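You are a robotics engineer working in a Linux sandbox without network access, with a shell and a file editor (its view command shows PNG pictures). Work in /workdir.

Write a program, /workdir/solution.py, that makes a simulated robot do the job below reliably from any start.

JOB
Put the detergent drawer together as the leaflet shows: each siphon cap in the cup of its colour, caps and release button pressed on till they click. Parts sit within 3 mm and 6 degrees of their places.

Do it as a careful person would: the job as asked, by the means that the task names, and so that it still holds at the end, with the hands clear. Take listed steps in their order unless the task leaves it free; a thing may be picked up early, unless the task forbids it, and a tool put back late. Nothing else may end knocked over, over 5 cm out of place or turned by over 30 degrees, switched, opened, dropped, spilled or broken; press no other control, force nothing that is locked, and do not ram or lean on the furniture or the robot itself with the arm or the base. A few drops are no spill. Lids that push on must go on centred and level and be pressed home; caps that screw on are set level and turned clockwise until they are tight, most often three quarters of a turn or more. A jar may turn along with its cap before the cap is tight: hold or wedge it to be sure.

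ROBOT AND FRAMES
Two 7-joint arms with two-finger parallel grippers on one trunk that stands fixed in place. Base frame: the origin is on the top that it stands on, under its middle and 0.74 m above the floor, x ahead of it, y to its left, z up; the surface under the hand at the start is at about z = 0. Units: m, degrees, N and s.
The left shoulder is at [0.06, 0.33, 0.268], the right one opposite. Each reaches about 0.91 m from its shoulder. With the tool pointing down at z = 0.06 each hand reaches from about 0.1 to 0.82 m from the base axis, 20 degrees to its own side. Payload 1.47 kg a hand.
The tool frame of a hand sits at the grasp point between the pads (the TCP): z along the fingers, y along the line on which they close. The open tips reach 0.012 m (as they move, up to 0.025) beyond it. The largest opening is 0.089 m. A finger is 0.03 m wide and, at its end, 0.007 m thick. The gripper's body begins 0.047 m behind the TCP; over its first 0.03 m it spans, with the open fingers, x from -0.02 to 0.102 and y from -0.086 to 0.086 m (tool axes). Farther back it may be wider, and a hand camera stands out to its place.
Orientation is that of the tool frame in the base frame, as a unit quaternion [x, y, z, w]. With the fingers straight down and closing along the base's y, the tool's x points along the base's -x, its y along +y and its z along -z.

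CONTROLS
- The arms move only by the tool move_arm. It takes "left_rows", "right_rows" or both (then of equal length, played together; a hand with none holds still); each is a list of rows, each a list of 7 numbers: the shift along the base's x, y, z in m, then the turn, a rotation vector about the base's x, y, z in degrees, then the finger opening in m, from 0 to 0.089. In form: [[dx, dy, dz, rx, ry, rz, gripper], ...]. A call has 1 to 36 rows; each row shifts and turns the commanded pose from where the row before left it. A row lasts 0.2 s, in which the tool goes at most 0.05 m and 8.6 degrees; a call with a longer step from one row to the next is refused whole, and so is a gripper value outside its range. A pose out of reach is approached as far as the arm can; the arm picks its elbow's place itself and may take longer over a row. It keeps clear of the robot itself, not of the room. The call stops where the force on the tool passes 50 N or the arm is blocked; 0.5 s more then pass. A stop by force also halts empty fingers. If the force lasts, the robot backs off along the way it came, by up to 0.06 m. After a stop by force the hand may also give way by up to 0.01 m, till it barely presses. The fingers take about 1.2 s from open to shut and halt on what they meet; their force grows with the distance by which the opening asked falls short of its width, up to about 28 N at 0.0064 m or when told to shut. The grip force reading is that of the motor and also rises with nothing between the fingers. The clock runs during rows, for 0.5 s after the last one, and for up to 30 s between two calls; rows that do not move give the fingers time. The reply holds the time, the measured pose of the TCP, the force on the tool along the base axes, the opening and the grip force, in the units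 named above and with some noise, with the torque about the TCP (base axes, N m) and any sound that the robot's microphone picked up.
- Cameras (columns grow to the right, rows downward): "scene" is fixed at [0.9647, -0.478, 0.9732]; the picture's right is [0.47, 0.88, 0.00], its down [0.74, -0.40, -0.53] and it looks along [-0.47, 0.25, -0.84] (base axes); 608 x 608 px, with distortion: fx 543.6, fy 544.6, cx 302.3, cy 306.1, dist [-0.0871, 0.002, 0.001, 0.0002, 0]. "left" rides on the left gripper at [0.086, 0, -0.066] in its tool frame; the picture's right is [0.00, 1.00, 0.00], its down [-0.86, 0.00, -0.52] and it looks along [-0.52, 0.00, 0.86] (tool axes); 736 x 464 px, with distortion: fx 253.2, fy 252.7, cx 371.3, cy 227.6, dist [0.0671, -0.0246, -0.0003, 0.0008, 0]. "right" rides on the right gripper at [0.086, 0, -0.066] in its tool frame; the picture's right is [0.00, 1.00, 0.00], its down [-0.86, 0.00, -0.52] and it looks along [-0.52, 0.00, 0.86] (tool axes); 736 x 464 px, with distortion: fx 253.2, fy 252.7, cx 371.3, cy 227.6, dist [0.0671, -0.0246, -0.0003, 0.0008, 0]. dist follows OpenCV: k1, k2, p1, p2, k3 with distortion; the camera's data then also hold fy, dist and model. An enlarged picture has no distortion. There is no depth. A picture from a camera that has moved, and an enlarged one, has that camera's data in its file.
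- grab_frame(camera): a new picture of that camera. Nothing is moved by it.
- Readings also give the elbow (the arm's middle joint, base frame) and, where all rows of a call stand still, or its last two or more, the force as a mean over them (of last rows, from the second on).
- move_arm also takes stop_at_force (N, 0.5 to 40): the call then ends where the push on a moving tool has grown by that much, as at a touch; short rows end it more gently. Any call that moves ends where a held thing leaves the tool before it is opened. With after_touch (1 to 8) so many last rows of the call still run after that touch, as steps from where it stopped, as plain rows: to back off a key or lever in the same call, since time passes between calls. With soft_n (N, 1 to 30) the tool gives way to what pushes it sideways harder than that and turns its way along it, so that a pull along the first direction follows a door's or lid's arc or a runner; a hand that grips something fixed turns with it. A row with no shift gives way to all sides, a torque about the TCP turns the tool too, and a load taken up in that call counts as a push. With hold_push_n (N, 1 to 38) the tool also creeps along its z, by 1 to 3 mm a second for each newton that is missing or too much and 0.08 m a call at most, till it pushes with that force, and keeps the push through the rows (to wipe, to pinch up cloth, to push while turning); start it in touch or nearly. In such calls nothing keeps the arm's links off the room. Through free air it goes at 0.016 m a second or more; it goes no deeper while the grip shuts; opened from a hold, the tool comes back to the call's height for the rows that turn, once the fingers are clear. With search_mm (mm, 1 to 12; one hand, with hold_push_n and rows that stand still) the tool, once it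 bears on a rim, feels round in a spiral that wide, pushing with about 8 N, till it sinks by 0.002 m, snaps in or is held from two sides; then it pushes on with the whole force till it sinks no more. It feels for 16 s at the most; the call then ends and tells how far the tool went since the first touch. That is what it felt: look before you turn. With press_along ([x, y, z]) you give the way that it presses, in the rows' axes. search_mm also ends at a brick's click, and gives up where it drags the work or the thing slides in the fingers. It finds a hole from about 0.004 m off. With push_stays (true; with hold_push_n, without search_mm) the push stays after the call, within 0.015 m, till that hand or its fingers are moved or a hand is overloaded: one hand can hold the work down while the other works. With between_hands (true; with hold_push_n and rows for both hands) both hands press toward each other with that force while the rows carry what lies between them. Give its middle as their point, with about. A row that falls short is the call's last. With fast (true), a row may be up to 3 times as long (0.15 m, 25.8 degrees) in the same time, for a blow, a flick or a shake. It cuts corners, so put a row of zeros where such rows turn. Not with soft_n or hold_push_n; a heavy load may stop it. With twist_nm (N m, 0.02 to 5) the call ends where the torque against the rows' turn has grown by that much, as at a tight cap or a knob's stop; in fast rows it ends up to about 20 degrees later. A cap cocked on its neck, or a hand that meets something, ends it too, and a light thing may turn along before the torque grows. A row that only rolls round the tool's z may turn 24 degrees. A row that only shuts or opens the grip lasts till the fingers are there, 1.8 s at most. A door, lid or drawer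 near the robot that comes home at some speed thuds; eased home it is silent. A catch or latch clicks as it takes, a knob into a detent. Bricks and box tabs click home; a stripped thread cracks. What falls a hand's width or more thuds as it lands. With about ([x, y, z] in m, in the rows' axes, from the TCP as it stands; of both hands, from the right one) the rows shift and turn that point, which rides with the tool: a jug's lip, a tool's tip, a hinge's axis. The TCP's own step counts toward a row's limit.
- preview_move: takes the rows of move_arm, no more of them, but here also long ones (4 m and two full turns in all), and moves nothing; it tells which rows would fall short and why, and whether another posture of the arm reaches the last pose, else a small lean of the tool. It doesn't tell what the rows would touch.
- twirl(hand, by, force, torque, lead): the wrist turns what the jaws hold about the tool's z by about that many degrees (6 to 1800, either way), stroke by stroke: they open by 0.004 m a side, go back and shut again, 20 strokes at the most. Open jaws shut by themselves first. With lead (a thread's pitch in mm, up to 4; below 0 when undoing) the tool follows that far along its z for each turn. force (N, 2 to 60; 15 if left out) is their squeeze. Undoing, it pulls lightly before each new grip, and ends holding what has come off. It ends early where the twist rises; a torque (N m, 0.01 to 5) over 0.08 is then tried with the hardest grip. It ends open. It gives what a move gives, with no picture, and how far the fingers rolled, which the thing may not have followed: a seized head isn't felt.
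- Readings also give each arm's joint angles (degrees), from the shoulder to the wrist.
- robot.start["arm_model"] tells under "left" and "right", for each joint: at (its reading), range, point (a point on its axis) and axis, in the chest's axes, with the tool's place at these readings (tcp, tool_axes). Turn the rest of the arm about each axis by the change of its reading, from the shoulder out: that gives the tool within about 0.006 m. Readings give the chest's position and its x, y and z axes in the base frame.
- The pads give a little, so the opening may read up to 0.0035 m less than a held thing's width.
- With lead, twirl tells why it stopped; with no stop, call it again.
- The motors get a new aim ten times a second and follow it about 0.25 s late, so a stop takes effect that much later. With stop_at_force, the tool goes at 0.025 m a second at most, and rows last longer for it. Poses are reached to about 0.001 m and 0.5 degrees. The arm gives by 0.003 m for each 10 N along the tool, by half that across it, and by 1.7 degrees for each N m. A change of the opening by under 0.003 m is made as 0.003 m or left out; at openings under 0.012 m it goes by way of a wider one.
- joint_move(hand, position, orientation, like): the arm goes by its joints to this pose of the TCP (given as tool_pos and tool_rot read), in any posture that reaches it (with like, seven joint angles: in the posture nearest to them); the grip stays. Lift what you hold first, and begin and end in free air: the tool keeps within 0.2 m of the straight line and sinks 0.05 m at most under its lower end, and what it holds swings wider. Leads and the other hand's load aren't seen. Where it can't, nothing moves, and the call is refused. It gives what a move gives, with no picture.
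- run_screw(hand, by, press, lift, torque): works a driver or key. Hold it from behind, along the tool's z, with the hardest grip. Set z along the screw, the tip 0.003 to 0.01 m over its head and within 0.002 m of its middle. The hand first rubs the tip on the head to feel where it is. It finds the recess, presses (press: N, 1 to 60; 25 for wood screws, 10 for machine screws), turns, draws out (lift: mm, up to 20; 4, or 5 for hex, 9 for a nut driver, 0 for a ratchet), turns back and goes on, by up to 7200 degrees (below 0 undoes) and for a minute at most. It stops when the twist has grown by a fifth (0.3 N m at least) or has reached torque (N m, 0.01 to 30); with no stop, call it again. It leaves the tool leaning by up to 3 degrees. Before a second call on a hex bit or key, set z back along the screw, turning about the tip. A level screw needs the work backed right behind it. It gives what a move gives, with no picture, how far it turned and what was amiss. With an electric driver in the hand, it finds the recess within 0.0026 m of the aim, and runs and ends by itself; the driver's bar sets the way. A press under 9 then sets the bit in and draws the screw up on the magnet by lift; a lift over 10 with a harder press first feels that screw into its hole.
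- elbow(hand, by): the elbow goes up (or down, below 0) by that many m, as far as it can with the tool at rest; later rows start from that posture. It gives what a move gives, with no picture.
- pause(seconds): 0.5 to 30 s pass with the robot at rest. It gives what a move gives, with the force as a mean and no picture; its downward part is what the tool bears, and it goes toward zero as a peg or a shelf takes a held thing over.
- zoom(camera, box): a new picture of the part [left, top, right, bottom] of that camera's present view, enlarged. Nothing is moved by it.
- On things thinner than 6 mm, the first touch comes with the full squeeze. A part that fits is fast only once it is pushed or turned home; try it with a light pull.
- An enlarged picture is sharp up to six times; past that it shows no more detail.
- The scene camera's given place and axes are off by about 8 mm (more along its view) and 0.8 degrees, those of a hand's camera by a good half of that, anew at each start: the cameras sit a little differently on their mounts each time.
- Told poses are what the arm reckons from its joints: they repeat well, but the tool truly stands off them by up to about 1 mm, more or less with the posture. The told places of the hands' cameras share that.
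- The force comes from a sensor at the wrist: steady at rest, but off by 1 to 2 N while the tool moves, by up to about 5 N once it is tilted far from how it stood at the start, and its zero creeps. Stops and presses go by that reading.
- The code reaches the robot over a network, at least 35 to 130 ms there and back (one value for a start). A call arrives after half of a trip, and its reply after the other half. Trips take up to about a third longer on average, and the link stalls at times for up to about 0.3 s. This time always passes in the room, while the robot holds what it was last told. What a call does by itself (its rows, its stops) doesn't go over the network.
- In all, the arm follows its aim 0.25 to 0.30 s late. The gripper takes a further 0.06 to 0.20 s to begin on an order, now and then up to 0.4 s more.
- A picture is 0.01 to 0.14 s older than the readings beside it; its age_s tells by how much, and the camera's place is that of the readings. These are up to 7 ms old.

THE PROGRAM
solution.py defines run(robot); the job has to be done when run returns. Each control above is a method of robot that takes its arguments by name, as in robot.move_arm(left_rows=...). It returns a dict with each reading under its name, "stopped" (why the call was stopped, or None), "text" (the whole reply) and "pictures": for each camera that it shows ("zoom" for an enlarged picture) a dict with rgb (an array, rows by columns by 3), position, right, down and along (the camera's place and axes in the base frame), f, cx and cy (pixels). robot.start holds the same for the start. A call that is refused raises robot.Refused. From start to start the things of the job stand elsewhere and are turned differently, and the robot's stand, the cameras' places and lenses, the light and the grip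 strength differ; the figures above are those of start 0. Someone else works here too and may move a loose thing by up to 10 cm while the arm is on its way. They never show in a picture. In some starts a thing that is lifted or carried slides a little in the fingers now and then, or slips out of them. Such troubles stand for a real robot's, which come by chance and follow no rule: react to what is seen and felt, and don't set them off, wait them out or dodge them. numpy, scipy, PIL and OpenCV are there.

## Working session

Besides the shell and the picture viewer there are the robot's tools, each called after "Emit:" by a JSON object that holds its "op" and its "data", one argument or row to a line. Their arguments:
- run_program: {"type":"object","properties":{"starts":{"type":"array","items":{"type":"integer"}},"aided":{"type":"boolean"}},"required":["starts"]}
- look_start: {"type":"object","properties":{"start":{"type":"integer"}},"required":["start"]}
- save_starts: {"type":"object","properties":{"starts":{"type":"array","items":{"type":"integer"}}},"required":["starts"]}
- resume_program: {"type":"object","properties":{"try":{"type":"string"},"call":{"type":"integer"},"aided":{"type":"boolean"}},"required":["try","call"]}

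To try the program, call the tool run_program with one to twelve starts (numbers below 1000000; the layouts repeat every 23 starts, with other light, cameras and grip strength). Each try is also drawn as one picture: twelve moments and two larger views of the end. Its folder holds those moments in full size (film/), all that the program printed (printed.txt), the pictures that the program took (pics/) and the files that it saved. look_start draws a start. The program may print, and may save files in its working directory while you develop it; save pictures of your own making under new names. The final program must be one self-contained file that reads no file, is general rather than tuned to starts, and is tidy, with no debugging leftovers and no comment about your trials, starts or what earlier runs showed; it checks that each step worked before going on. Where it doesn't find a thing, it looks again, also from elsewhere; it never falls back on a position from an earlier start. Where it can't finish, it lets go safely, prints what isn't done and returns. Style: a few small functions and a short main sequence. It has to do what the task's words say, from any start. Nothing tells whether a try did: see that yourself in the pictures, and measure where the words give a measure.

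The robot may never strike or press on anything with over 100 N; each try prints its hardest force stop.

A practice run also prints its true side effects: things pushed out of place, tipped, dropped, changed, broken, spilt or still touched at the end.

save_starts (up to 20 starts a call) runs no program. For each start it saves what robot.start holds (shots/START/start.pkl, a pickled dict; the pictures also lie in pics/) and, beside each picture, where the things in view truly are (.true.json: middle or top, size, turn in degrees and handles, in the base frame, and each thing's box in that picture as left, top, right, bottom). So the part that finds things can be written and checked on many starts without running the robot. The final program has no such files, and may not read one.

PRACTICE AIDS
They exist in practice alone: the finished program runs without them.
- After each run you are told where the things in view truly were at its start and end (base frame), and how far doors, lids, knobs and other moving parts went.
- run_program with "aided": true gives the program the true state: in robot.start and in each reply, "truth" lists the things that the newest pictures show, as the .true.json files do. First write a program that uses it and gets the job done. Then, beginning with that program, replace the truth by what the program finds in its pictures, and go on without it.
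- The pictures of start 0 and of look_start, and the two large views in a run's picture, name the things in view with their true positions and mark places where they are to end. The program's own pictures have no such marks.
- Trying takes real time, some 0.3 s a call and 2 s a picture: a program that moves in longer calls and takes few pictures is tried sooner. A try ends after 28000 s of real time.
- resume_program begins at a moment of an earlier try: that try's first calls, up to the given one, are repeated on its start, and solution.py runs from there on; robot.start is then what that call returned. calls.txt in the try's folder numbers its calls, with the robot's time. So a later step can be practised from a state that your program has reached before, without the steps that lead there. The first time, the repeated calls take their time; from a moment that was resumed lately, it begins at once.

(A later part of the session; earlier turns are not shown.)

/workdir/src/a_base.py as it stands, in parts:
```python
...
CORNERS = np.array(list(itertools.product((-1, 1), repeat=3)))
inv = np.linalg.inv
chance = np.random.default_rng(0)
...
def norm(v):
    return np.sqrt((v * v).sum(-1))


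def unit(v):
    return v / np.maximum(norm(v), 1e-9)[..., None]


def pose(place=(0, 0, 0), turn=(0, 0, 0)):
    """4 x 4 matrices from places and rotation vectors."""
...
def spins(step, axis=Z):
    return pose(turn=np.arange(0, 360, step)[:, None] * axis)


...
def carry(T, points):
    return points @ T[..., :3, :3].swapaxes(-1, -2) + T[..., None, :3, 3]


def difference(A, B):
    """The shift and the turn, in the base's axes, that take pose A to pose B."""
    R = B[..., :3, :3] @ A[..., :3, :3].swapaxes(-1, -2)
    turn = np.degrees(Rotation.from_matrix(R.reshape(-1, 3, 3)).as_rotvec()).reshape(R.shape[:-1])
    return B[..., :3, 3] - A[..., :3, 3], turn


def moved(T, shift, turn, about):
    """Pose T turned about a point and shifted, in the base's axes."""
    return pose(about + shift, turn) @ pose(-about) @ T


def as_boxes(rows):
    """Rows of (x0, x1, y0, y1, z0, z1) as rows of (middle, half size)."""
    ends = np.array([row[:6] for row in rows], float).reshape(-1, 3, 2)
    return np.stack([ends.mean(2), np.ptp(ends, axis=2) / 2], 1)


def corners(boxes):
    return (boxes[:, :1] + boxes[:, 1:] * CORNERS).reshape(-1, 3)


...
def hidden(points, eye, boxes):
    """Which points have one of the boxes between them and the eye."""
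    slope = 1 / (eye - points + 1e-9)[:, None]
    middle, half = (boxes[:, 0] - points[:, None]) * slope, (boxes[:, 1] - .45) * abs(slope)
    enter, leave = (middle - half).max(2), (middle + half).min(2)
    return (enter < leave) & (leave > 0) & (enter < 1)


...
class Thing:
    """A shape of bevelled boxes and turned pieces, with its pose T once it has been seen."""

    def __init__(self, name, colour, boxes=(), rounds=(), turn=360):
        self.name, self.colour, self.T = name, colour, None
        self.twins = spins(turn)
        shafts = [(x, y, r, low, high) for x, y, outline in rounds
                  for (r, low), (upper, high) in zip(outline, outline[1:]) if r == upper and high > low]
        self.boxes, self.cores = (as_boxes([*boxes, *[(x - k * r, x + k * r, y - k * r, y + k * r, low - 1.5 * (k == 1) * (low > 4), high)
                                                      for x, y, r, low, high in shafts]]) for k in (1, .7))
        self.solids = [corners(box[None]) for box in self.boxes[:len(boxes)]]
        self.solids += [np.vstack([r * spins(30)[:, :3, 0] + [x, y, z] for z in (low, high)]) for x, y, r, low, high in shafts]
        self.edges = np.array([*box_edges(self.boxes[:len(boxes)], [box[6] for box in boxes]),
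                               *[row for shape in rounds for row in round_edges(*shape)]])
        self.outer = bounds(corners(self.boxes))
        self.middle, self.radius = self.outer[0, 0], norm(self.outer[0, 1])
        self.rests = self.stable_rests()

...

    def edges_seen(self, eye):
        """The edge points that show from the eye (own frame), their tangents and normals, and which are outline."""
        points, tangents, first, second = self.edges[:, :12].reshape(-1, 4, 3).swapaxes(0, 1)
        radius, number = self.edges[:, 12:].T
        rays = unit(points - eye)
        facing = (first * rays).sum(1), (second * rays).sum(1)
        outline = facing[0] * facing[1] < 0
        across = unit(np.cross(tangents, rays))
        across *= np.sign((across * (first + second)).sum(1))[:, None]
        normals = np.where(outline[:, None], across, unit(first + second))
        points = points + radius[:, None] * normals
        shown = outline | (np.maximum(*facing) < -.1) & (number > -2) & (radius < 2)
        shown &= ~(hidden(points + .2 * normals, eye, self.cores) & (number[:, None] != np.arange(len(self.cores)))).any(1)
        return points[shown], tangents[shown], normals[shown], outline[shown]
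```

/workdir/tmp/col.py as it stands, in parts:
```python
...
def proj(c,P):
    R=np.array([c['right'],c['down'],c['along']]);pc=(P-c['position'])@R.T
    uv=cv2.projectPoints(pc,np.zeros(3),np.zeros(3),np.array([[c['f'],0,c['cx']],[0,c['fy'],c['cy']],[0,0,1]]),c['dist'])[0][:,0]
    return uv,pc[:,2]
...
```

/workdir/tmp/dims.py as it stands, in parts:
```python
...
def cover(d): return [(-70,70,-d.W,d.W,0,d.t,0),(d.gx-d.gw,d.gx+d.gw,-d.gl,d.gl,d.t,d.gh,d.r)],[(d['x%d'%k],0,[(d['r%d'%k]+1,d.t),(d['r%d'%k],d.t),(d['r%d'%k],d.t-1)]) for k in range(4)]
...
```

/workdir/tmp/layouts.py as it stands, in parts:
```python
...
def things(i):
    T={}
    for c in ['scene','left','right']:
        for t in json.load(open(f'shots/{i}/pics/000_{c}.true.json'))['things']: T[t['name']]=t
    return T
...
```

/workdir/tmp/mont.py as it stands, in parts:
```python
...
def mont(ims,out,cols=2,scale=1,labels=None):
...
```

```bash
cd /workdir; python3 - <<'E'
s=open('src/a_base.py').read()
old=s[s.index("        shafts = [(x, y, r, low, high) for x, y, outline in rounds"):s.index("        self.solids = [corners(box[None])")]
new='''        shafts = [(x, y, r, low, top) for x, y, outline in rounds
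                  for (r, low), (upper, _), (_, top) in zip(outline, outline[1:], outline[2:]) if r == upper and top > low]
        self.boxes, self.cores = (as_boxes([*boxes, *[(x - k * r, x + k * r, y - k * r, y + k * r, low, top)
                                                      for x, y, r, low, top in shafts]]) for k in (1, .7))
'''
s=s.replace(old,new)
s=s.replace('''    def __init__(self, name, colour, boxes=(), rounds=(), turn=360):
        self.name, self.colour, self.T = name, colour, None
        self.twins = spins(turn)
''','''    def __init__(self, name, colour, boxes=(), rounds=(), symmetry=360):
        self.name, self.colour, self.T = name, colour, None
        self.twins = spins(symmetry)
''')
s=s.replace('''    def edges_seen(self, eye):''','''    def twin(self, T, near):
        """Of the poses that are the same as T by symmetry, the one most like near."""
        options = T @ self.twins
        return options[(options[:, :3, :3] * near[:3, :3]).sum((1, 2)).argmax()]

    def apart(self, A, B):
        """How far the thing's corners lie apart in two poses."""
        return norm(carry(A - self.twin(B, A), corners(self.outer))).max()

    def edges_seen(self, eye):''')
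s+='''

class Part(Thing):
    """A thing to be fitted.

    seat is its place in the drawer's frame, entry how high over the seat it first meets the drawer, and drop how
    high over the seat it may be let go. Each handle is a closing axis and a box by which it can be held.
    """

    def __init__(self, name, colour, seat, entry, drop, handles, clicks=False, **shape):
        super().__init__(name, colour, **shape)
        self.seat, self.entry, self.drop, self.handles, self.clicks = seat, entry, drop, handles, clicks
        self.seated = False


def tray(x, y, height, floor):
    return [(-x, 3 - x, -y, y, 0, height, .5), (x - 3, x, -y, y, 0, height, .5), (3 - x, x - 3, -y, 3 - y, 0, height, .5),
            (3 - x, x - 3, y - 3, y, 0, height, .5), (3 - x, x - 3, 3 - y, y - 3, 0, floor, .5)]


def post(radius, low, high):
    return [(radius, low), (radius, high - 1), (radius - 1, high)]


def make_drawer():
    boxes = tray(100, 60, 46, 4) + [(x - 1.5, x + 1.5, 9, 57, 4, 16, .5) for x in (54, -6, -90)]
    for s in (-1, 1):
        boxes += [(91 * end, 97 * end, 2.4 * s, 5.4 * s, 4, 46, .5) for end in (-1, 1)]
        boxes += [(40 + 2.4 * s, 40 + 5.4 * s, -57, -51, 4, 46, .5), (40 + 2.4 * s, 40 + 5.4 * s, -51, -8, 4, 14, .5),
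                  (-104, -100, 36 * s - 3, 36 * s + 3, 0, 42, .5), (-107, -104, 36 * s - 7, 36 * s + 7, 0, 42, .5)]
    return Thing('drawer', 'white', boxes, [(76, 31, post(9, 4, 30) + post(4, 30, 43) + [(0, 43)])])


def make_block():
    rails = [(-60, 60, y + 2.4 * s, y + 9 * s, 8, 20, .5) for y in (-22, 22) for s in (-1, 1)]
    return Thing('block', 'wood', [(-75, 75, -36, 36, 0, 8, .5), *rails], symmetry=180)


def make_plate(name, colour, seat, x, height, tab, top):
    boxes = [(-x, x, -2, 2, 0, height, .5), (-tab, tab, -2, 2, height, top, .5)]
    part = Part(name, colour, seat, 42, 12, [(0, boxes[1])], boxes=boxes, symmetry=180)
    part.rests.insert(0, pose(8 * Z))
    return part


def make_cup(name, colour, seat, x, stem):
    walls = [(0, (s * x, s * (x - 3), -16, 16, 16, 32)) for s in (-1, 1)]
    return Part(name, colour, seat, 42, 9, walls, boxes=tray(x, 26.5, 32, 3), rounds=[(stem, 0, post(4, 3, 26) + [(0, 26)])])


def make_cap(name, colour, seat, radius, length, entry):
    outline = [(4.3, 3), (4.3, .9), (5.2, 0), (radius, 0), (radius, length - 1.5), (radius - 1.5, length), (0, length)]
    handles = [(1, (-4, 4, -radius, radius, length - 20, length - 1.5))]
    return Part(name, colour, seat, entry, 9, handles, clicks=True, rounds=[(0, 0, outline)], symmetry=1)


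def make_cover():
    boxes = [(-70, 70, -26.5, 26.5, 0, 4, 0), (1, 7, -18, 18, 4, 18, 1.3)]
    holes = [(x, 0, [(r + 1, 4), (r, 4), (r, 3)]) for x, r in ((-54, 8.7), (-22, 14.8), (28, 11.8), (55, 8.7))]
    return Part('cover', 'white', pose([-18, 29.5, 36]), 15, 6, [(0, boxes[1])], boxes=boxes, rounds=holes)


def make_front():
    boxes = [(-12, 0, -70, 70, 0, 58, 2.5), (-19, -12, -40, 40, 42, 50, 1)]
    for y in (-36, 36):
        boxes += [(0, 7, y + 3.6 * s, y + 10.4 * s, 0, 42, 0) for s in (-1, 1)] + [(0, 7, y - 10.4, y + 10.4, 42, 45, 0)]
    handles = [(0, (-19, 0, -16, 16, 42, 50)), (0, (-12, 0, -16, 16, 46, 56))]
    return Part('front', 'white', pose([-107.4, 0, 0]), 42, 8, handles, boxes=boxes)


def make_parts():
    """The parts in the leaflet's order."""
    return [make_plate('divider', 'white', pose([0, 0, 4]), 96.5, 42, 16, 56),
            make_plate('flap', 'orange', pose([40, -29.5, 4], 90 * Z), 27, 38, 12, 54),
            make_cup('blue cup', 'blue', pose([-48, 29.5, 4]), 40, -24),
            make_cup('green cup', 'green', pose([24, 29.5, 4]), 28, 13),
            make_cap('blue cap', 'blue', pose([-72, 29.5, 7]), 8, 44, 23),
            make_cap('green cap', 'green', pose([37, 29.5, 7]), 8, 44, 23),
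            make_cover(),
            make_cap('button', 'red', pose([76, 31, 30]), 9, 26, 13),
            make_front()]
'''
open('src/a_base.py','w').write(s)
E
cat > src/b_robot.py <<'E'


# ---------------------------------------------------------------- the robot's shape

JOINT_OFFSETS = np.array([[0, 0, 0], [0, 0, 0], [0, 0, 293], [52.5, 0, 0], [-77.5, 0, 342.5], [0, 0, 0], [-76, 0, 97]])
JOINT_LOW = np.array([-172, -113, -172, 0, -172, -92, -172])
JOINT_HIGH = np.array([172, 115, 172, 178, 172, 175, 172])
FLANGE = pose(150 * Z, 180 * Z)
CAMERA = pose([86.3, 0, -65.9], -31.13 * Y) @ pose(turn=90 * Z)
DOWN = pose(turn=180 * Y)
# The right arm stretched upward, from its shoulder: link, radius and the points along the link's middle.
LINKS = [(0, 63, [(0, 0, -300)]), (0, 47, [(0, 0, -268), (0, 0, -120)]), (1, 47, [(0, 0, -100), (0, -15, 0)]),
         (2, 45, [(0, 20, 0), (0, 70, 0), (0, 70, 105), (0, 0, 110), (0, 0, 190)]), (3, 45, [(0, 0, 190), (52, 15, 293)]),
         (4, 43, [(52, 0, 293), (52, -60, 293), (-15, -45, 370), (-25, 0, 390), (-25, 0, 480)]),
         (5, 38, [(-25, 0, 480), (-25, -65, 570), (-25, -65, 635)]),
         (6, 40, [(-25, -40, 635), (-25, 0, 635), (-101, 0, 635), (-101, 0, 720)]), (6, 38, [(-55, 0, 660)])]
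MAST = [(50, [(0, 0, 0), (0, 0, 40)]), (30, [(-85, 0, 80), (60, 0, 85)]), (26, [(0, 0, 90), (-230, 0, 900)])]
HAND = as_boxes([(-20, 30, -52, 52, -155, -47), (-38, 38, -38, 38, -190, -135), (-57, -20, -20, 20, -120, -82),
                 (30, 90, -15, 15, -112, -70), (76, 109, -14, 14, -100, -66)])


def beads(radius, path):
    """Balls along a path, as rows of (x, y, z, radius)."""
    path = np.array(path, float)
    points = [np.linspace(a, b, int(norm(b - a) // 45) + 1, endpoint=False) for a, b in zip(path, path[1:])]
    return [[*point, radius] for point in np.vstack([*points, path[-1]])]


def fingertip(opening):
    """How far the fingers reach beyond the tool's point."""
    return np.sqrt(55 ** 2 - (opening / 2 - 8.5) ** 2) - 29.7


def hand_boxes(least, most):
    """The room that the hand takes up, in the tool's frame, while it opens from least to most."""
    near, far = least / 2, most / 2
    tip = fingertip(np.clip(17, least, most))
    finger = [(16, near + .6, far + 7, tip - 42, tip), (8, near + 1, far + 14, tip - 42, tip - 8),
              (13, near + 1, far + 24, tip - 60, tip - 34), (13, near + 10, far + 38, tip - 75, tip - 48),
              (13, near + 20, far + 50, tip - 85, tip - 58)]
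    return np.vstack([as_boxes([(-x, x, s * a, s * b, low, high) for x, a, b, low, high in finger for s in (-1, 1)]), HAND])


class Skeleton:
    """The kinematics of one arm; all methods take many postures at once."""

    def __init__(self, side):
        mirror = -1 if side == 'left' else 1
        self.base = np.array([60, -330 * mirror, 0])
        self.signs = np.array([mirror, 1, mirror, 1, mirror, 1, mirror])
        rows = np.array([[link, *ball] for link, radius, path in LINKS for ball in beads(radius, path)])
        self.link, self.radii = rows[:, 0].astype(int), rows[:, 4]
        self.middles = (rows[:, 1:4] - np.cumsum([0 * Z, *JOINT_OFFSETS], 0)[self.link]) * [1, mirror, 1]

    def frames(self, q):
        """The frames of the shoulder, the seven links and the tool."""
        q = np.radians(np.atleast_2d(q)) * self.signs
        cos, sin = np.cos(q)[..., None], np.sin(q)[..., None]
        F = np.empty((len(q), 9, 4, 4))
        F[:, 0] = np.eye(4)
        F[:, 0, :3, 3] = self.base + 268 * Z
        for k in range(7):
            A, B = F[:, k], F[:, k + 1]
            i, j = (2, 0) if k % 2 else (0, 1)
            B[:] = A
            B[:, :3, 3] += A[:, :3, :3] @ JOINT_OFFSETS[k]
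            B[..., i], B[..., j] = A[..., i] * cos[:, k] + A[..., j] * sin[:, k], A[..., j] * cos[:, k] - A[..., i] * sin[:, k]
        F[:, 8] = F[:, 7] @ FLANGE
        return F

    def balls(self, F):
        return np.einsum('nbij,bj->nbi', F[:, self.link, :3, :3], self.middles) + F[:, self.link, :3, 3]

    def solve(self, T, q, rounds):
        """Postures near q for the tool poses T, and whether they get there within the joints' ranges."""
        for _ in range(rounds):
            F = self.frames(q)
            axes = F[:, np.arange(1, 8), :3, [2, 1, 2, 1, 2, 1, 2]].swapaxes(0, 1) * self.signs[:, None]
            J = np.concatenate([np.cross(axes, F[:, 8:, :3, 3] - F[:, 1:8, :3, 3]), 300 * axes], 2)
            shift, turn = difference(F[:, 8], T)
            error = np.c_[shift, 300 * np.radians(turn)]
            step = np.degrees(J @ np.linalg.solve(J.swapaxes(1, 2) @ J + 100 * np.eye(6), error[..., None]))[..., 0]
            q = q + step / np.maximum(1, abs(step).max(1, keepdims=True) / 30)
            q[:, :6] = np.clip(q[:, :6], JOINT_LOW[:6], JOINT_HIGH[:6])
        return q, norm(error) < 3

    def postures(self, T, now):
        """Several postures, with the elbow swung differently, for each tool pose."""
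        out = T[:, :3, 3] - self.base
        bearing = np.degrees(np.arctan2(out[:, 1], out[:, 0])) * self.signs[0]
        q = np.array([now, *[[swing, -10, -swing, 60, 0, 70, 0] for swing in (0, -35, 35, -70, 70)]]) + np.zeros((len(T), 1, 1))
        q[:, 1:, 0] += bearing[:, None]
        q, T = q.reshape(-1, 7), np.repeat(T, q.shape[1], 0)
        R = self.frames(q)[:, 8, :3, :3].swapaxes(1, 2) @ T[:, :3, :3]
        q[:, 6] += np.degrees(np.arctan2(R[:, 1, 0] - R[:, 0, 1], R[:, 0, 0] + R[:, 1, 1])) * self.signs[6]
        q, reached = self.solve(T, q, 14)
        q[:, 6] = (q[:, 6] + 180) % 360 - 180
        return q, reached
E
cat > src/c_vision.py <<'E'


# ---------------------------------------------------------------- seeing

TABLE_TINT = np.array([.19, -.22])
# The hue and the range of saturation of the strong colours, as logarithms of red and blue over green.
HUES = {'blue': (137, .4, 9), 'green': (-142, .4, 9), 'red': (-2, .65, 9), 'orange': (-63, .8, 9), 'wood': (-80, .25, .75)}
ON_TABLE = np.array([5, 5, .5, .3, .3, 6])
LEAFLET_LEAN = pose(turn=-28 * X)
LEAFLET = as_boxes([(-210, 210, 0, 150, 0, 300)])
WALL = as_boxes([(-2000, 2000, 300, 900, 0, 2000)])


class View:
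    """An undistorted picture with its camera's pose. Its colours are taken relative to the table's."""

    def __init__(self, picture, mount, screens):
        self.told = pose(1000 * np.asarray(picture['position']))
        self.told[:3, :3] = np.transpose([picture['right'], picture['down'], picture['along']])
        self.T = self.told @ mount
        self.focal, self.middle = picture['f'], np.array([picture['cx'], picture['cy']])
        self.rgb = cv2.GaussianBlur(picture['rgb'].astype('f4'), (0, 0), .8)
        self.size = np.array(self.rgb.shape[1::-1])
        self.chroma = np.log((self.rgb[..., ::2] + 4) / (self.rgb[..., 1:2] + 4))
        self.cast = np.zeros(2)
        self.clear = ~self.outline(screens)

    def project(self, points):
        local = carry(inv(self.T), points)
        return self.focal * local[..., :2] / np.maximum(local[..., 2:], 5) + self.middle

    def on_level(self, pixel, height):
        """Where the pixel's ray comes down to that height."""
        ray = self.T[:3, :3] @ [*(pixel - self.middle) / self.focal, 1]
        return self.T[:3, 3] + ray * (height - self.T[2, 3]) / min(ray[2], -1e-3)

    def scale(self, point):
        return self.focal / max(5, carry(inv(self.T), point)[0, 2])

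    def sample(self, image, pixels):
        """The image's values at the pixels; 0 beyond its border."""
        x, y = np.moveaxis(np.clip(np.rint(pixels), 0, self.size - 1).astype(int), -1, 0)
        return image[y, x] * (abs(pixels - self.size / 2) < self.size / 2 - 2).all(-1)

    def outline(self, solids):
        """The pixels that convex solids cover."""
        mask = np.zeros(self.size[::-1], 'u1')
        for points in solids:
            if carry(inv(self.T), points)[:, 2].max() > 20:
                cv2.fillConvexPoly(mask, cv2.convexHull(self.project(points).astype('i4')), 1)
        return mask > 0

    def table_cast(self):
        """The camera's colour cast, from the commonest brown in the picture."""
        chroma = self.chroma[self.clear & (self.rgb[..., 1] > 40)][::7]
        brown = TABLE_TINT + [.05, -.08]
        for width in (.12, .08, .06, .05, .05):
            brown = np.average(chroma, 0, np.exp(-(norm(chroma - brown) / width) ** 2) + 1e-12)
        return brown - TABLE_TINT

    def shows(self, colour):
        """The pixels that have a colour."""
        red, blue = np.moveaxis(self.chroma - self.cast, -1, 0)
        brownness, aside = 2.25 * red - 2.6 * blue, .76 * red + .65 * blue
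        lit = self.rgb.max(2) > 30
        if colour == 'table':
            return lit & (abs(brownness - 1.2) < .55) & (abs(aside) < .065)
        if colour == 'white':
            return (self.rgb[..., 1] > 60) & (abs(brownness + .3) < .8) & (abs(aside) < .12)
        hue, least, most = HUES[colour]
        saturation = np.hypot(red, blue)
        along = red * np.cos(np.radians(hue)) + blue * np.sin(np.radians(hue))
        return lit & (saturation > least) & (saturation < most) & (along > saturation * (.96 if colour == 'wood' else .88))

    def spots(self, colour):
        """The places of the patches of a colour, each with the share of its border that is bare table."""
        table = self.shows('table')
        _, labels, stats, middles = cv2.connectedComponentsWithStats((self.shows(colour) & self.clear).astype('u1'))
        for label in np.flatnonzero(stats[1:, 4] > 12) + 1:
            place = self.on_level(middles[label], 18)
            if 80 < stats[label, 4] / self.scale(place) ** 2 < 40000 and norm(place[:2]) < 1150:
                near, far = (cv2.dilate((labels == label).astype('u1'), np.ones((k, k))) for k in (7, 13))
                border = (far > near) & self.clear
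                yield place, (border & table).sum() / (border.sum() + 20)


def anneal(score, first, scatters, count=500):
    """Looks for the best-scoring row: keeps the best few and scatters new ones round them, ever more narrowly."""
    rows = first
    for stage, scatter in enumerate(scatters):
        best = rows[np.argsort(-score(rows, stage))[:25]]
        rows = np.vstack([best, best[chance.integers(len(best), size=count)] + chance.normal(size=(count, len(scatter))) @ scatter])
    return rows[score(rows, len(scatters)).argmax()]


def find_leaflet(views):
    """The pose of the leaflet's foot: where a leaning white board with bare table round it fits all views."""
    along, up = np.linspace(-190, 190, 7), np.array([20, 70, 130])
    face = [(x, 0, z) for x in along for z in (6, 18, 110, 200, 280)] + [(s * x, 0, z) for s in (-1, 1) for x in (206, 196) for z in up]
    beside = [(s * x, 0, z) for s in (-1, 1) for x in (215, 228) for z in up]
    before = [(x, y, 0) for x in along for y in (-5, -16)]
    points = np.vstack([carry(LEAFLET_LEAN, np.array(face + beside)), before])
    weights = np.r_[np.ones(len(face)), np.full(len(beside), -2), np.full(len(before), -1.5)]
    signs = [(view.shows('white') * 1. - view.shows('table')) * view.clear for view in views]

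    def score(rows, stage):
        placed = carry(pose(rows * [1, 1, 0], rows * Z), points)
        return sum(view.sample(sign, view.project(placed)) for view, sign in zip(views, signs)) @ weights

    first = chance.uniform([0, -900, 0], [1000, 900, 360], (20000, 3))
    best = anneal(score, first, [np.diag([k, k, k / 3]) for k in (30, 20, 12, 8, 4, 2)], 1200)
    return pose(best * [1, 1, 0], best * Z), score(best[None], 0)[0] / abs(weights).sum()


def guesses(view, thing, spot, rests, others):
    """The resting poses near a spot whose silhouettes best match the patch of the thing's colour."""
    shrink = min(1, np.clip(thing.radius, 20, 45) / thing.radius / view.scale(spot))
    known = view.outline([carry(other.T, solid) for other in others if other.colour == thing.colour for solid in other.solids])
    signs = np.float32((2. * view.shows(thing.colour) - 1) * (view.clear & ~known))
    half = int(1.5 * thing.radius * view.scale(spot) * shrink) + 6
    span = half + int((thing.radius / 2 + 45) * view.scale(spot) * shrink)
    pixel = view.project(spot)[0]
    signs = cv2.resize(signs, None, fx=shrink, fy=shrink, interpolation=cv2.INTER_AREA)
    signs = cv2.warpAffine(signs, np.c_[np.eye(2), span - ((pixel + .5) * shrink - .5)], (2 * span + 1,) * 2)
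    found = []
    for rest, spin in itertools.product(rests, spins(6 if thing.radius > 60 else 12)):
        centre = thing.centre(spin @ rest)
        T = pose(view.on_level(pixel, centre[2]) - centre) @ spin @ rest
        shape = np.zeros((2 * half + 1,) * 2, 'u1')
        for solid in thing.solids:
            hull = cv2.convexHull(np.int32(((view.project(carry(T, solid)) - pixel) * shrink + half) * 8))
            cv2.fillConvexPoly(shape, hull, 1, shift=3)
        rim = cv2.dilate(shape, np.ones((7, 7))) - shape
        match = cv2.matchTemplate(signs, np.float32(shape / shape.sum() - rim / rim.sum()) / 2, cv2.TM_CCORR)
        _, score, _, at = cv2.minMaxLoc(match)
        found.append((score, pose(view.on_level(pixel + (np.array(at) + half - span) / shrink, centre[2]) - centre) @ spin @ rest))
    found.sort(key=lambda entry: -entry[0])
    chosen = []
    for score, T in found:
        if score > max(.3, found[0][0] - .2) and len(chosen) < 6 and all(thing.apart(T, old) > .45 * thing.radius for old in chosen):
            chosen.append(T)
    return chosen


class Edges:
    """A thing's edges as they should show in a view, and the picture's own edges across them."""

    def __init__(self, view, thing, T, others):
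        self.view, self.coloured = view, np.float32(view.shows(thing.colour))
        self.thing, self.others = thing, others
        self.place(T)

    def place(self, T):
        view = self.view
        eye = view.T[:3, 3]
        points, tangents, normals, outline = self.thing.edges_seen(carry(inv(T), eye)[0])
        points = carry(T, points)
        shown = view.sample(view.clear, view.project(points))
        for other in self.others:
            shown &= ~hidden(carry(inv(other.T), points), carry(inv(other.T), eye)[0], other.cores).any(1)
        self.share = shown.mean()
        self.points, self.weights = points[shown], np.where(outline[shown], 1, .4)
        self.pixels = view.project(self.points)
        self.along = unit(view.project(self.points + tangents[shown] @ T[:3, :3].T) - self.pixels)
        self.across = self.along[:, ::-1] * [1, -1]
        outward = view.project(self.points + normals[shown] @ T[:3, :3].T) - self.pixels
        self.across *= np.where((outward * self.across).sum(1) < 0, -1, 1)[:, None]

    def slopes(self, about):
        """How far each point moves across its edge, in pixels, for a shift and a turn of the thing."""
        view = self.view
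        depth = carry(inv(view.T), self.points)[:, 2:]
        slope = np.c_[view.focal * self.across, -((self.pixels - view.middle) * self.across).sum(1)] / depth @ view.T[:3, :3].T
        return np.c_[slope, np.radians(np.cross(self.points - about, slope))]

    def peaks(self, reach):
        """The strength and the exact offset of the picture's edges within reach pixels of each point."""
        offsets = np.arange(-reach - 4, reach + 5)
        line = self.pixels[:, None] + self.across[:, None] * offsets[:, None]

        def read(image, aside):
            return cv2.remap(image, np.float32(line + aside * self.along[:, None]), None, cv2.INTER_LINEAR, borderMode=cv2.BORDER_REPLICATE)

        colour = sum(read(self.view.rgb, aside) for aside in (-2, 0, 2)) / 3
        rise = norm(colour[:, 4:-2] - colour[:, 2:-4]) * 90 / (colour[:, 3:-3].max(2) + 40)
        before, here, after = rise[:, :-2], rise[:, 1:-1], rise[:, 2:]
        strength = np.clip((here - 1.5) / (here + 2), 0, 1) * (here >= before) * (here > after)
        exact = offsets[4:-4] + np.clip((before - after) / np.minimum(2 * (before + after - 2 * here), -1e-6), -.5, .5)
        return strength * (.4 + .6 * np.maximum(read(self.coloured, 0)[:, 1:-7], read(self.coloured, 0)[:, 3:-5])), exact


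def fit(view, thing, T, spread, others=(), axes=np.eye(3)):
    """Moves the thing's model from pose T onto the picture's edges. Returns the pose and the share of edges found.

    spread tells how far T may be off in shift and turn along the axes.
    """
    start, about, state = T, thing.centre(T), np.zeros(6)
    basis = np.kron(np.eye(2), axes) * spread
    close = max(1.2, .3 * view.scale(about))
    edges = Edges(view, thing, T, others)
    for search in (1, .3, 0, 0, 0):
        if len(edges.points) < 15:
            return start, 0
        J, weights = edges.slopes(thing.centre(T)) @ basis, edges.weights / edges.weights.sum()
        reach = int(np.clip(2.5 * search * norm(J).max(), 3 * close, 110))
        strength, offsets = edges.peaks(reach)
        rows = np.arange(len(J))
        if search:
            widths = np.geomspace(max(close, reach / 9), close, 5)
            blurred = [np.minimum(1, 2.5 * w * cv2.GaussianBlur(np.float32(strength), (6 * int(w) + 3, 1), w)) for w in widths]
            scatters = [np.linalg.cholesky(inv(np.eye(6) * 4 + J.T * weights @ J / w ** 2)).T for w in widths[:-1]]

            def score(steps, stage):
                found = blurred[stage][rows, np.clip(np.rint(steps @ J.T) + reach, 0, 2 * reach).astype(int)]
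                return found @ weights - .004 * ((state + steps) ** 2).sum(1)

            step = anneal(score, search * chance.normal(size=(1200, 6)) * chance.random((1200, 1)) ** .3, scatters, 300)
        else:
            nearest = (strength * np.exp(-(offsets / (2 * close)) ** 2)).argmax(1)
            strength, offsets, step = strength[rows, nearest], offsets[rows, nearest], np.zeros(6)
            for _ in range(4):
                trust = 200 / close ** 2 * weights * strength / (1 + (1.5 * (offsets - J @ step) / close) ** 2)
                step = np.linalg.solve(J.T * trust @ J + np.eye(6), J.T * trust @ offsets - state)
            quality = weights @ (np.minimum(1, 2 * strength) * (abs(offsets - J @ step) < close))
        state += step
        T = moved(start, *(basis @ state).reshape(2, 3), about)
        edges.place(T)
    return T, quality * min(1, edges.share / .3)
E
cat > build.sh <<'E'
#!/bin/sh
cd /workdir; cat src/[a-z]_*.py > sol.py
E
chmod +x build.sh; ./build.sh
cat > tmp/t1.py <<'E'
import sys,pickle,glob,time; sys.path[:0]=['/workdir','/workdir/tmp']
from sol import *; from layouts import things; from mont import mont
np.set_printoptions(precision=2,suppress=True,linewidth=200)
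def robot_screens(read,cam=None):
    out=[];ball=unit(np.vstack([CORNERS,np.eye(3),-np.eye(3)]))*1.2
    B=[b for r,p in MAST for b in beads(r,p)]
    for h in('left','right'):
        sk=Skeleton(h);F=sk.frames(read[h+'_joint angles']);B+=list(np.c_[sk.balls(F)[0],sk.radii])
        out+=[carry(F[0,8],corners(b[None]+[[0,0,0],[6,6,6]])) for b in hand_boxes(89,89)[:None if h!=cam else -4]]
    return out+[np.array(b[:3])+(b[3]+6)*ball for b in B]
def survey(f):
    P=pickle.load(open(f,'rb'));V=[]
    for p in P: v=View(p,np.eye(4),robot_screens(p['read'],p['cam']));v.cam=p['cam'];v.pic=p;V.append(v)
    return V
COL={'table':(120,80,40),'white':(255,255,255),'blue':(0,0,255),'green':(0,200,0),'red':(255,0,0),'wood':(200,200,0),'orange':(255,140,0)}
def classes(v):
    im=np.zeros(v.rgb.shape,'u1')
    for c,k in COL.items(): im[v.shows(c)]=k
    im[~v.clear]=im[~v.clear]//3+np.array([60,0,60],'u1');return im
if __name__=='__main__':
    t=time.time();parts=make_parts()+[make_drawer(),make_block()];print(time.time()-t)
    for p in parts: print(p.name,len(p.edges),[(np.round(-r[2,:3],2).tolist(),round(r[2,3],1)) for r in p.rests])
    for f in sorted(glob.glob('runs/0[01]*/pics.pkl')):
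        if f[5:8]<'009': continue
        V=survey(f);print(f,' '.join(v.cam[0]+str(v.table_cast()) for v in V))
    V=survey('runs/010_start2/pics.pkl')
    for v in V: v.cast=v.table_cast()
    mont([x for v in V[:6] for x in(v.pic['rgb'],classes(v))],'tmp/v.png',4,.65)
E
python3 tmp/t1.py
```

```text
0.33269309997558594
divider 164 [([-0.0, -0.0, -1.0], np.float64(8.0)), ([-0.0, -1.0, -0.0], np.float64(2.0))]
flap 112 [([-0.0, -0.0, -1.0], np.float64(8.0)), ([0.0, 1.0, -0.0], np.float64(2.0))]
blue cup 298 [([-0.0, -0.0, -1.0], np.float64(0.0)), ([-1.0, -0.0, -0.0], np.float64(40.0)), ([-0.0, -1.0, -0.0], np.float64(26.5)), ([0.0, 1.0, -0.0], np.float64(26.5)), ([1.0, -0.0, -0.0], np.float64(40.0)), ([0.0, -0.0, 1.0], np.float64(32.0))]
green cup 262 [([-0.0, -0.0, -1.0], np.float64(0.0)), ([-1.0, -0.0, -0.0], np.float64(28.0)), ([-0.0, -1.0, -0.0], np.float64(26.5)), ([0.0, 1.0, -0.0], np.float64(26.5)), ([1.0, -0.0, -0.0], np.float64(28.0)), ([0.0, -0.0, 1.0], np.float64(32.0))]
blue cap 176 [([-0.0, -0.0, -1.0], np.float64(0.0)), ([-1.0, -0.0, -0.0], np.float64(8.0)), ([0.0, -0.0, 1.0], np.float64(44.0))]
green cap 176 [([-0.0, -0.0, -1.0], np.float64(0.0)), ([-1.0, -0.0, -0.0], np.float64(8.0)), ([0.0, -0.0, 1.0], np.float64(44.0))]
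cover 284 [([-0.0, -0.0, -1.0], np.float64(0.0)), ([-0.0, -0.85, 0.52], np.float64(24.7)), ([0.0, 0.85, 0.52], np.float64(24.7)), ([-0.19, -0.0, 0.98], np.float64(17.5))]
button 152 [([-0.0, -0.0, -1.0], np.float64(0.0)), ([-1.0, -0.0, -0.0], np.float64(9.0)), ([0.0, -0.0, 1.0], np.float64(26.0))]
front 324 [([-0.0, -0.0, -1.0], np.float64(0.0)), ([-0.99, -0.0, -0.16], np.float64(11.8)), ([1.0, -0.0, -0.0], np.float64(7.0)), ([0.0, -0.0, 1.0], np.float64(58.0))]
drawer 873 [([-0.0, -0.0, -1.0], np.float64(0.0)), ([-0.0, -1.0, -0.0], np.float64(60.0)), ([0.0, 1.0, -0.0], np.float64(60.0)), ([1.0, -0.0, -0.0], np.float64(100.0)), ([0.0, -0.0, 1.0], np.float64(46.0))]
block 436 [([-0.0, -0.0, -1.0], np.float64(0.0)), ([0.0, -0.0, 1.0], np.float64(20.0))]
runs/009_start0/pics.pkl s[ 0.03 -0.  ] l[-0.01  0.02] r[0.   0.03] l[ 0.02 -0.01] r[0.   0.04] l[0.01 0.01] r[ 0.04 -0.01]
runs/009_start3/pics.pkl s[ 0.03 -0.08] l[ 0.04 -0.07] r[ 0.05 -0.06] l[ 0.04 -0.07] r[ 0.05 -0.05] l[ 0.02 -0.04] r[ 0.05 -0.06]
runs/009_start6/pics.pkl s[-0.03 -0.01] l[ 0.02 -0.06] r[ 0.1  -0.08] l[-0.   -0.01] r[ 0.08 -0.04] l[ 0.01 -0.03] r[ 0.07 -0.03]
runs/010_start1/pics.pkl s[ 0.   -0.06] l[ 0.03 -0.04] r[ 0.02 -0.04] l[ 0.04 -0.03] r[ 0. -0.] l[ 0.02 -0.01] r[ 0.01 -0.03]
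runs/010_start10/pics.pkl s[ 0.1  -0.12] l[ 0.07 -0.1 ] r[ 0.09 -0.11] l[ 0.06 -0.07] r[ 0.09 -0.11] l[ 0.07 -0.1 ] r[ 0.07 -0.09]
runs/010_start12/pics.pkl s[ 0.03 -0.04] l[-0.01  0.  ] r[0.01 0.01] l[ 0.01 -0.02] r[-0.01  0.02] l[ 0.01 -0.01] r[ 0.01 -0.02]
runs/010_start14/pics.pkl s[ 0.04 -0.07] l[-0.   -0.04] r[ 0.02 -0.05] l[-0.01 -0.02] r[ 0.03 -0.08] l[ 0.01 -0.06] r[ 0.   -0.02]
runs/010_start15/pics.pkl s[ 0.01 -0.09] l[ 0.05 -0.11] r[ 0.02 -0.06] l[ 0.05 -0.11] r[-0.01 -0.02] l[ 0.04 -0.09] r[ 0.03 -0.09]
runs/010_start19/pics.pkl s[ 0.05 -0.1 ] l[ 0.06 -0.11] r[ 0.   -0.03] l[ 0.06 -0.11] r[ 0.02 -0.05] l[ 0.05 -0.09] r[ 0.01 -0.07]
runs/010_start2/pics.pkl s[-0.02  0.02] l[-0.12  0.09] r[-0.05  0.03] l[-0.14  0.11] r[-0.04  0.02] l[-0.12  0.08] r[-0.07  0.06]
runs/010_start21/pics.pkl s[ 0.08 -0.09] l[ 0.07 -0.09] r[ 0.07 -0.06] l[ 0.06 -0.08] r[ 0.07 -0.05] l[ 0.08 -0.1 ] r[ 0.05 -0.02]
runs/010_start4/pics.pkl s[ 0.05 -0.11] l[ 0.03 -0.06] r[-0.04 -0.06] l[ 0.03 -0.06] r[-0.03 -0.07] l[ 0.04 -0.08] r[-0.12  0.02]
runs/010_start5/pics.pkl s[ 0.07 -0.13] l[ 0.04 -0.12] r[ 0.04 -0.11] l[ 0.02 -0.1 ] r[ 0.05 -0.13] l[ 0.03 -0.1 ] r[-0.08 -0.01]
runs/010_start7/pics.pkl s[ 0.06 -0.14] l[ 0.04 -0.11] r[ 0.03 -0.07] l[ 0.04 -0.12] r[ 0.03 -0.06] l[ 0.02 -0.08] r[ 0.04 -0.09]
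runs/010_start8/pics.pkl s[ 0.07 -0.08] l[ 0.03 -0.05] r[-0.04 -0.  ] l[ 0.03 -0.04] r[ 0.08 -0.11] l[ 0.03 -0.04] r[-0.05  0.  ]
```

View /workdir/tmp/v.png

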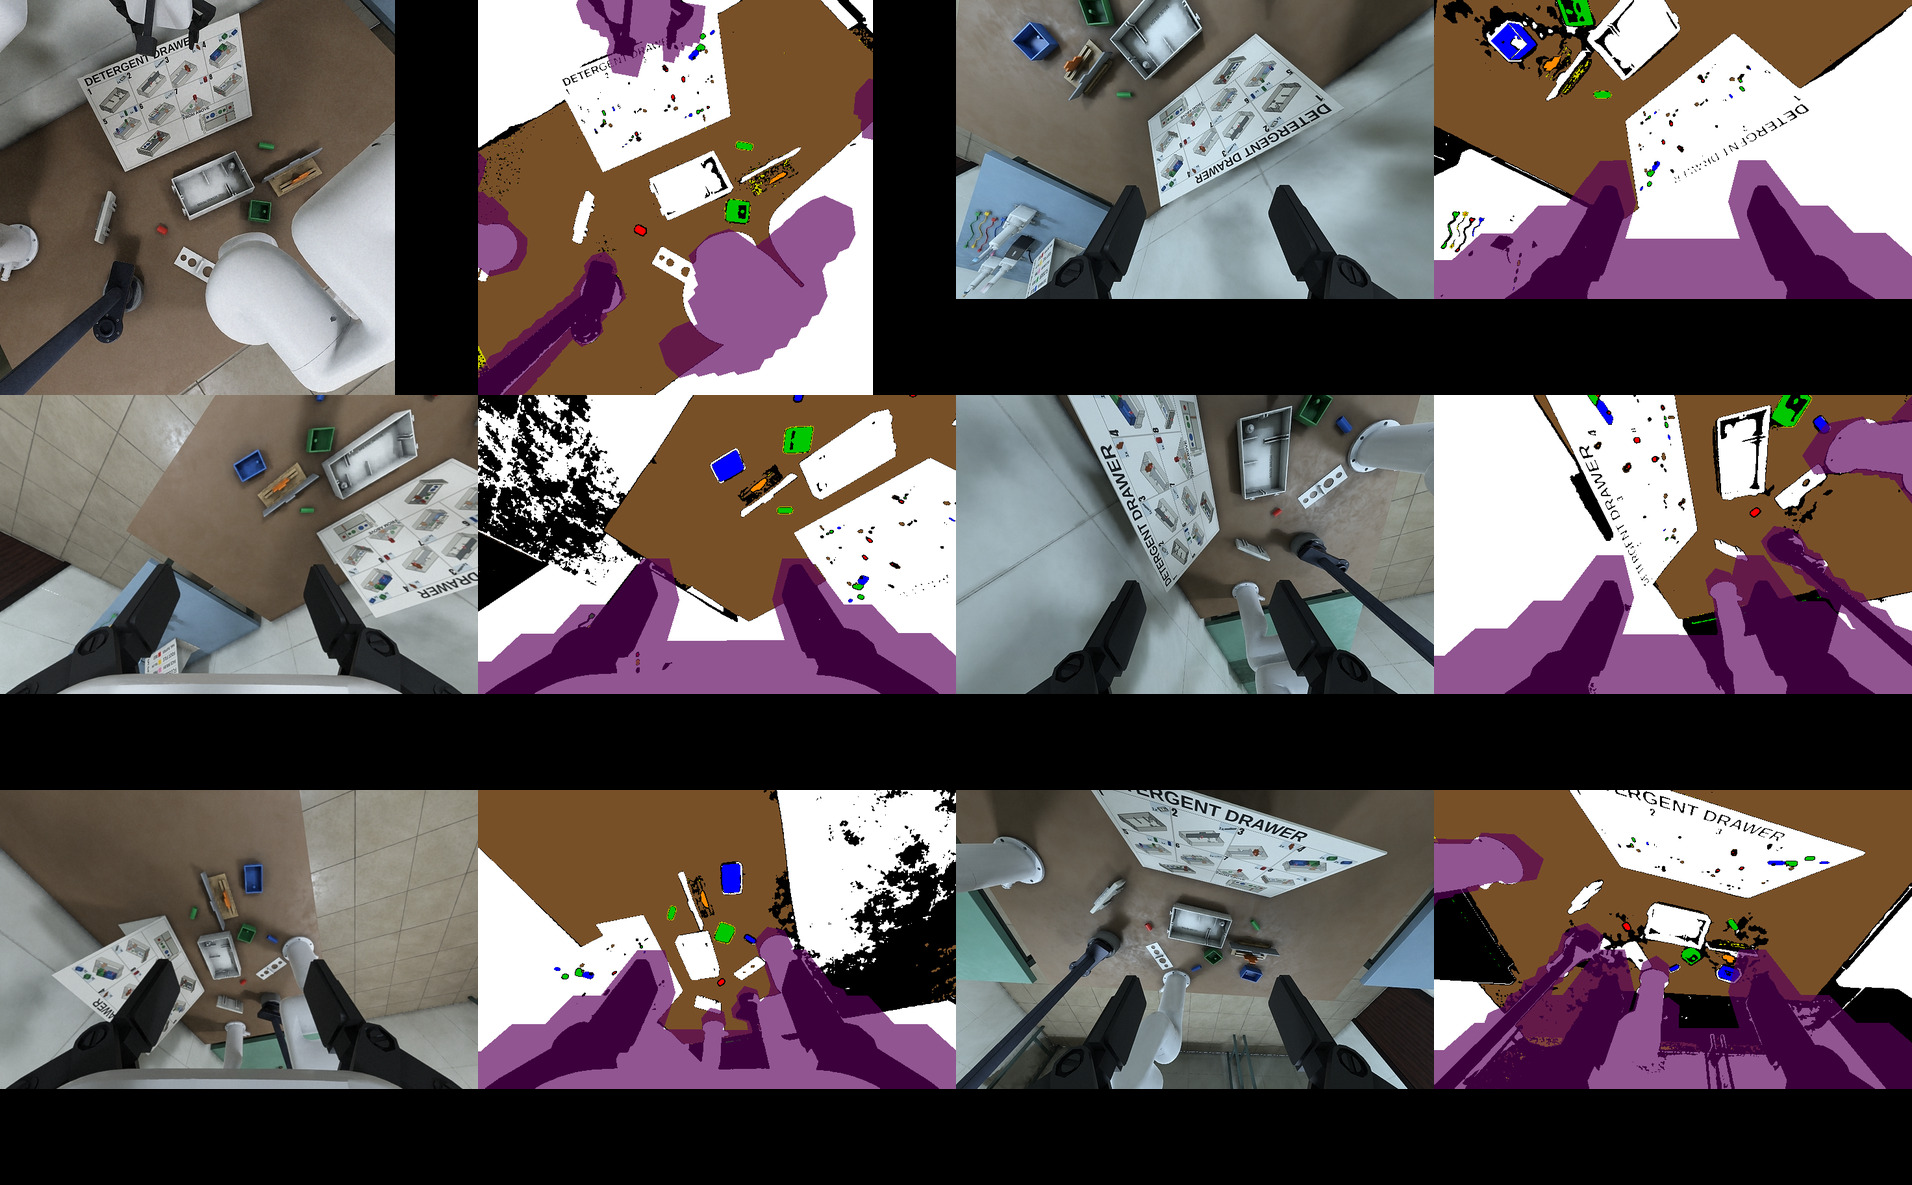

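```bash
cd /workdir; python3 - <<'E'
s=open('src/c_vision.py').read()
old=s[s.index("    def table_cast(self):"):s.index("    def shows(self, colour):")]
s=s.replace(old,'')
s=s.replace('''def anneal(score''','''def colour_cast(views):
    """A camera's colour cast, from the table's brown in its views."""
    chroma = np.vstack([view.chroma[view.clear & (view.rgb[..., 1] > 40)][::11] for view in views])
    chroma = chroma[(abs(chroma @ ASIDE) < .12) & (abs(chroma @ BROWN - 1.2) < 1)]
    brown = chroma[np.argsort(chroma @ BROWN)][int(.7 * len(chroma)):int(.95 * len(chroma))].mean(0)
    for _ in range(3):
        brown = np.average(chroma, 0, np.exp(-(norm(chroma - brown) / .05) ** 2) + 1e-12)
    return brown - TABLE_TINT


def anneal(score''')
s=s.replace("TABLE_TINT = np.array([.19, -.22])\n# The hue and the range of saturation of the strong colours, as logarithms of red and blue over green.\nHUES = {'blue': (137, .4, 9), 'green': (-142, .4, 9), 'red': (-2, .65, 9), 'orange': (-63, .8, 9), 'wood': (-80, .25, .75)}",
"# Colours are the logarithms of red and blue over green. HUES gives each strong colour's hue and least saturation.\nTABLE_TINT, BROWN, ASIDE = np.array([[.19, -.22], [2.25, -2.6], [.76, .65]])\nHUES = {'blue': (137, .3), 'green': (-142, .35), 'red': (-2, .6), 'orange': (-63, .75)}")
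old=s[s.index("        red, blue = np.moveaxis(self.chroma - self.cast"):s.index("    def spots(self")]
s=s.replace(old,'''        chroma, lit = self.chroma - self.cast, self.rgb.max(2)
        if colour == 'table':
            return (lit > 30) & (abs(chroma @ BROWN - 1.2) < .55) & (abs(chroma @ ASIDE) < .065)
        if colour == 'white':
            return (lit > 50) & (abs(chroma @ BROWN + .2) < .7) & (abs(chroma @ ASIDE) < .12)
        hue, least = HUES[colour]
        along = chroma @ pose(turn=hue * Z)[:2, 0]
        return (lit > 25) & (along > least) & (along > .88 * norm(chroma))

''')
open('src/c_vision.py','w').write(s)
s=open('src/a_base.py').read()
s=s.replace("Thing('block', 'wood'","Thing('block', 'table'")
open('src/a_base.py','w').write(s)
s=open('tmp/t1.py').read()
s=s.replace("'wood':(200,200,0),","").replace("[[0,0,0],[6,6,6]]","[[0,0,0],[3,3,3]]").replace("    return V\n","    for c in('left','right','scene'):\n        k=colour_cast([v for v in V if v.cam==c])\n        for v in V:\n            if v.cam==c: v.cast=k\n    return V\n")
s=s[:s.index("if __name__")]
s+='''
NAMES={'detergent drawer':'drawer','drawer divider':'divider','liquid flap':'flap','softener cup':'blue cup','bleach cup':'green cup','cup cover':'cover','drawer front':'front','blue siphon cap':'blue cap','green siphon cap':'green cap','release button':'button','leaflet':'leaflet','slotted block':'block'}
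def true_pose(n,t,P):
    c=np.array(t['centre'])*1000;R=pose(turn=t['yaw']*Z)
    if n=='leaflet': return pose(c*[1,1,0])@R
    if n=='flap': R=R@pose(turn=90*Z)
    if t['tilt']>45: R=R@pose(turn=90*Y)
    return pose(c)@R@pose(-P[n].middle)
def truth(i,P):
    out={}
    for k in (i%23,i%23+23,i%23+46):
        try: T=things(k)
        except FileNotFoundError: continue
        for n,t in T.items(): out[NAMES[n]]=true_pose(NAMES[n],t,P)
    if i%23==6: out['button']=true_pose('button',dict(centre=[.082,.614,.009],yaw=150,tilt=90),P)
    return out
FILES=[f for f in sorted(glob.glob('runs/0[01]*/pics.pkl')) if f[5:8] in('009','010')]
def allparts(): return {p.name:p for p in make_parts()+[make_drawer(),make_block()]}
if __name__=='__main__':
    P=allparts()
    for f in FILES:
        i=int(f.split('start')[1].split('/')[0]);V=survey(f);t=time.time();L,q=find_leaflet(V);d=inv(truth(i,P)['leaflet'])@L
        print(i,[v.cast for v in V[:3]],d[:2,3],difference(np.eye(4),d)[1][2].round(1),round(q,2),round(time.time()-t,1))
'''
open('tmp/t1.py','w').write(s)
E
./build.sh; python3 tmp/t1.py
```

```text
0 [array([ 0.03, -0.  ]), array([0.01, 0.  ]), array([0.03, 0.01])] [  -2.13 -100.  ] 0.2 3.21 2.5
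3 [array([ 0.03, -0.08]), array([ 0.04, -0.07]), array([ 0.05, -0.06])] [   6.84 -100.99] 1.0 3.27 2.5
6 [array([-0.03, -0.02]), array([ 0.02, -0.05]), array([ 0.09, -0.08])] [ -0.35 -96.41] -0.1 4.58 2.4
1 [array([ 0.  , -0.06]), array([ 0.04, -0.04]), array([ 0.01, -0.04])] [   8.24 -104.5 ] 1.0 3.8 2.5
10 [array([ 0.1 , -0.12]), array([ 0.07, -0.1 ]), array([ 0.1 , -0.13])] [  2.59 -99.03] -0.4 3.85 2.3
12 [array([ 0.04, -0.04]), array([ 0.01, -0.01]), array([ 0.01, -0.01])] [  -4.37 -100.79] -1.0 3.52 2.3
14 [array([ 0.04, -0.07]), array([ 0.  , -0.05]), array([ 0.02, -0.06])] [   3.82 -102.81] 0.9 4.09 2.3
15 [array([ 0.01, -0.09]), array([ 0.06, -0.13]), array([ 0.03, -0.08])] [  3.08 -92.61] -0.1 3.42 2.3
19 [array([ 0.05, -0.1 ]), array([ 0.06, -0.11]), array([ 0.01, -0.06])] [  7.62 -96.18] 0.1 3.34 2.3
2 [array([-0.02,  0.02]), array([-0.12,  0.08]), array([-0.05,  0.03])] [   2.6  -102.21] 0.0 4.47 2.3
21 [array([ 0.09, -0.09]), array([ 0.08, -0.11]), array([ 0.07, -0.04])] [  9.66 -97.39] 2.0 3.23 2.4
4 [array([ 0.05, -0.11]), array([ 0.03, -0.08]), array([-0.04, -0.06])] [  6.84 -95.88] 0.3 3.3 2.3
5 [array([ 0.07, -0.13]), array([ 0.03, -0.11]), array([ 0.04, -0.11])] [   5.14 -101.75] 2.7 3.72 2.3
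7 [array([ 0.07, -0.14]), array([ 0.04, -0.11]), array([ 0.04, -0.09])] [  3.79 -97.81] 0.2 4.62 2.3
8 [array([ 0.07, -0.09]), array([ 0.03, -0.05]), array([ 0.07, -0.09])] [ -5.63 -97.38] -0.6 3.67 2.4
```

```bash
cd /workdir; cat > tmp/t2.py <<'E'
from t1 import *
import sol
P=allparts()
# fit the board's corners in triangulation-free manner: scan lean and length with the true foot pose
res={}
S=[(survey(f),truth(int(f.split('start')[1].split('/')[0]),P)['leaflet']) for f in FILES]
def sc(pts,w):
    t=0
    for V,L,sg in S2:
        for v,s in zip(V,sg): t+=v.sample(s,v.project(carry(L,pts)))@w
    return t/abs(w).sum()/len(S2)
S2=[(V,L,[(v.shows('white')*1.-v.shows('table'))*v.clear for v in V]) for V,L in S]
for y0 in(-100,-96.5,-93):
  row=[]
  for lean in(20,23,26,29,32,35):
    up=np.arange(10,290,10);pts=np.array([(s*x,0,z) for s in(-1,1) for x in(205,215) for z in up]);w=np.where(abs(pts[:,0])<210,1.,-1)
    row.append(sc(carry(pose([0,y0,0])@pose(turn=-lean*X),pts),w))
  print(y0,np.array(row))
for lean in(23,26,29,32):
  row=[]
  for Lg in(280,290,297,305,315):
    pts=np.array([(x,0,Lg+d) for x in np.arange(-200,200,10) for d in(-4,4)]);w=np.where(pts[:,2]<Lg,1.,-1)
    row.append(sc(carry(pose([0,-96.5,0])@pose(turn=-lean*X),pts),w))
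  print(lean,np.array(row))
ims=[]
for V,L in S[:3]:
  for v in (V[0],V[2],V[6]):
    im=v.pic['rgb'].copy();c=v.project(carry(L@pose([0,-96.5,0])@LEAFLET_LEAN,np.array([[-210,0,0],[210,0,0],[210,0,300],[-210,0,300.]])))
    cv2.polylines(im,[c.astype('i4')],True,(255,0,0));ims.append(im[:470])
mont(ims,'tmp/v.png',3,.8)
E
cd /workdir; PYTHONPATH=tmp python3 tmp/t2.py
```

```text
Traceback (most recent call last):
  File "/workdir/tmp/t2.py", line 1, in <module>
    from t1 import *
  File "/workdir/tmp/t1.py", line 2, in <module>
    from sol import *; from layouts import things; from mont import mont
    ^^^^^^^^^^^^^^^^^
  File "/workdir/sol.py", line 10, in <module>
    import cv2
ModuleNotFoundError: No module named 'cv2'
```

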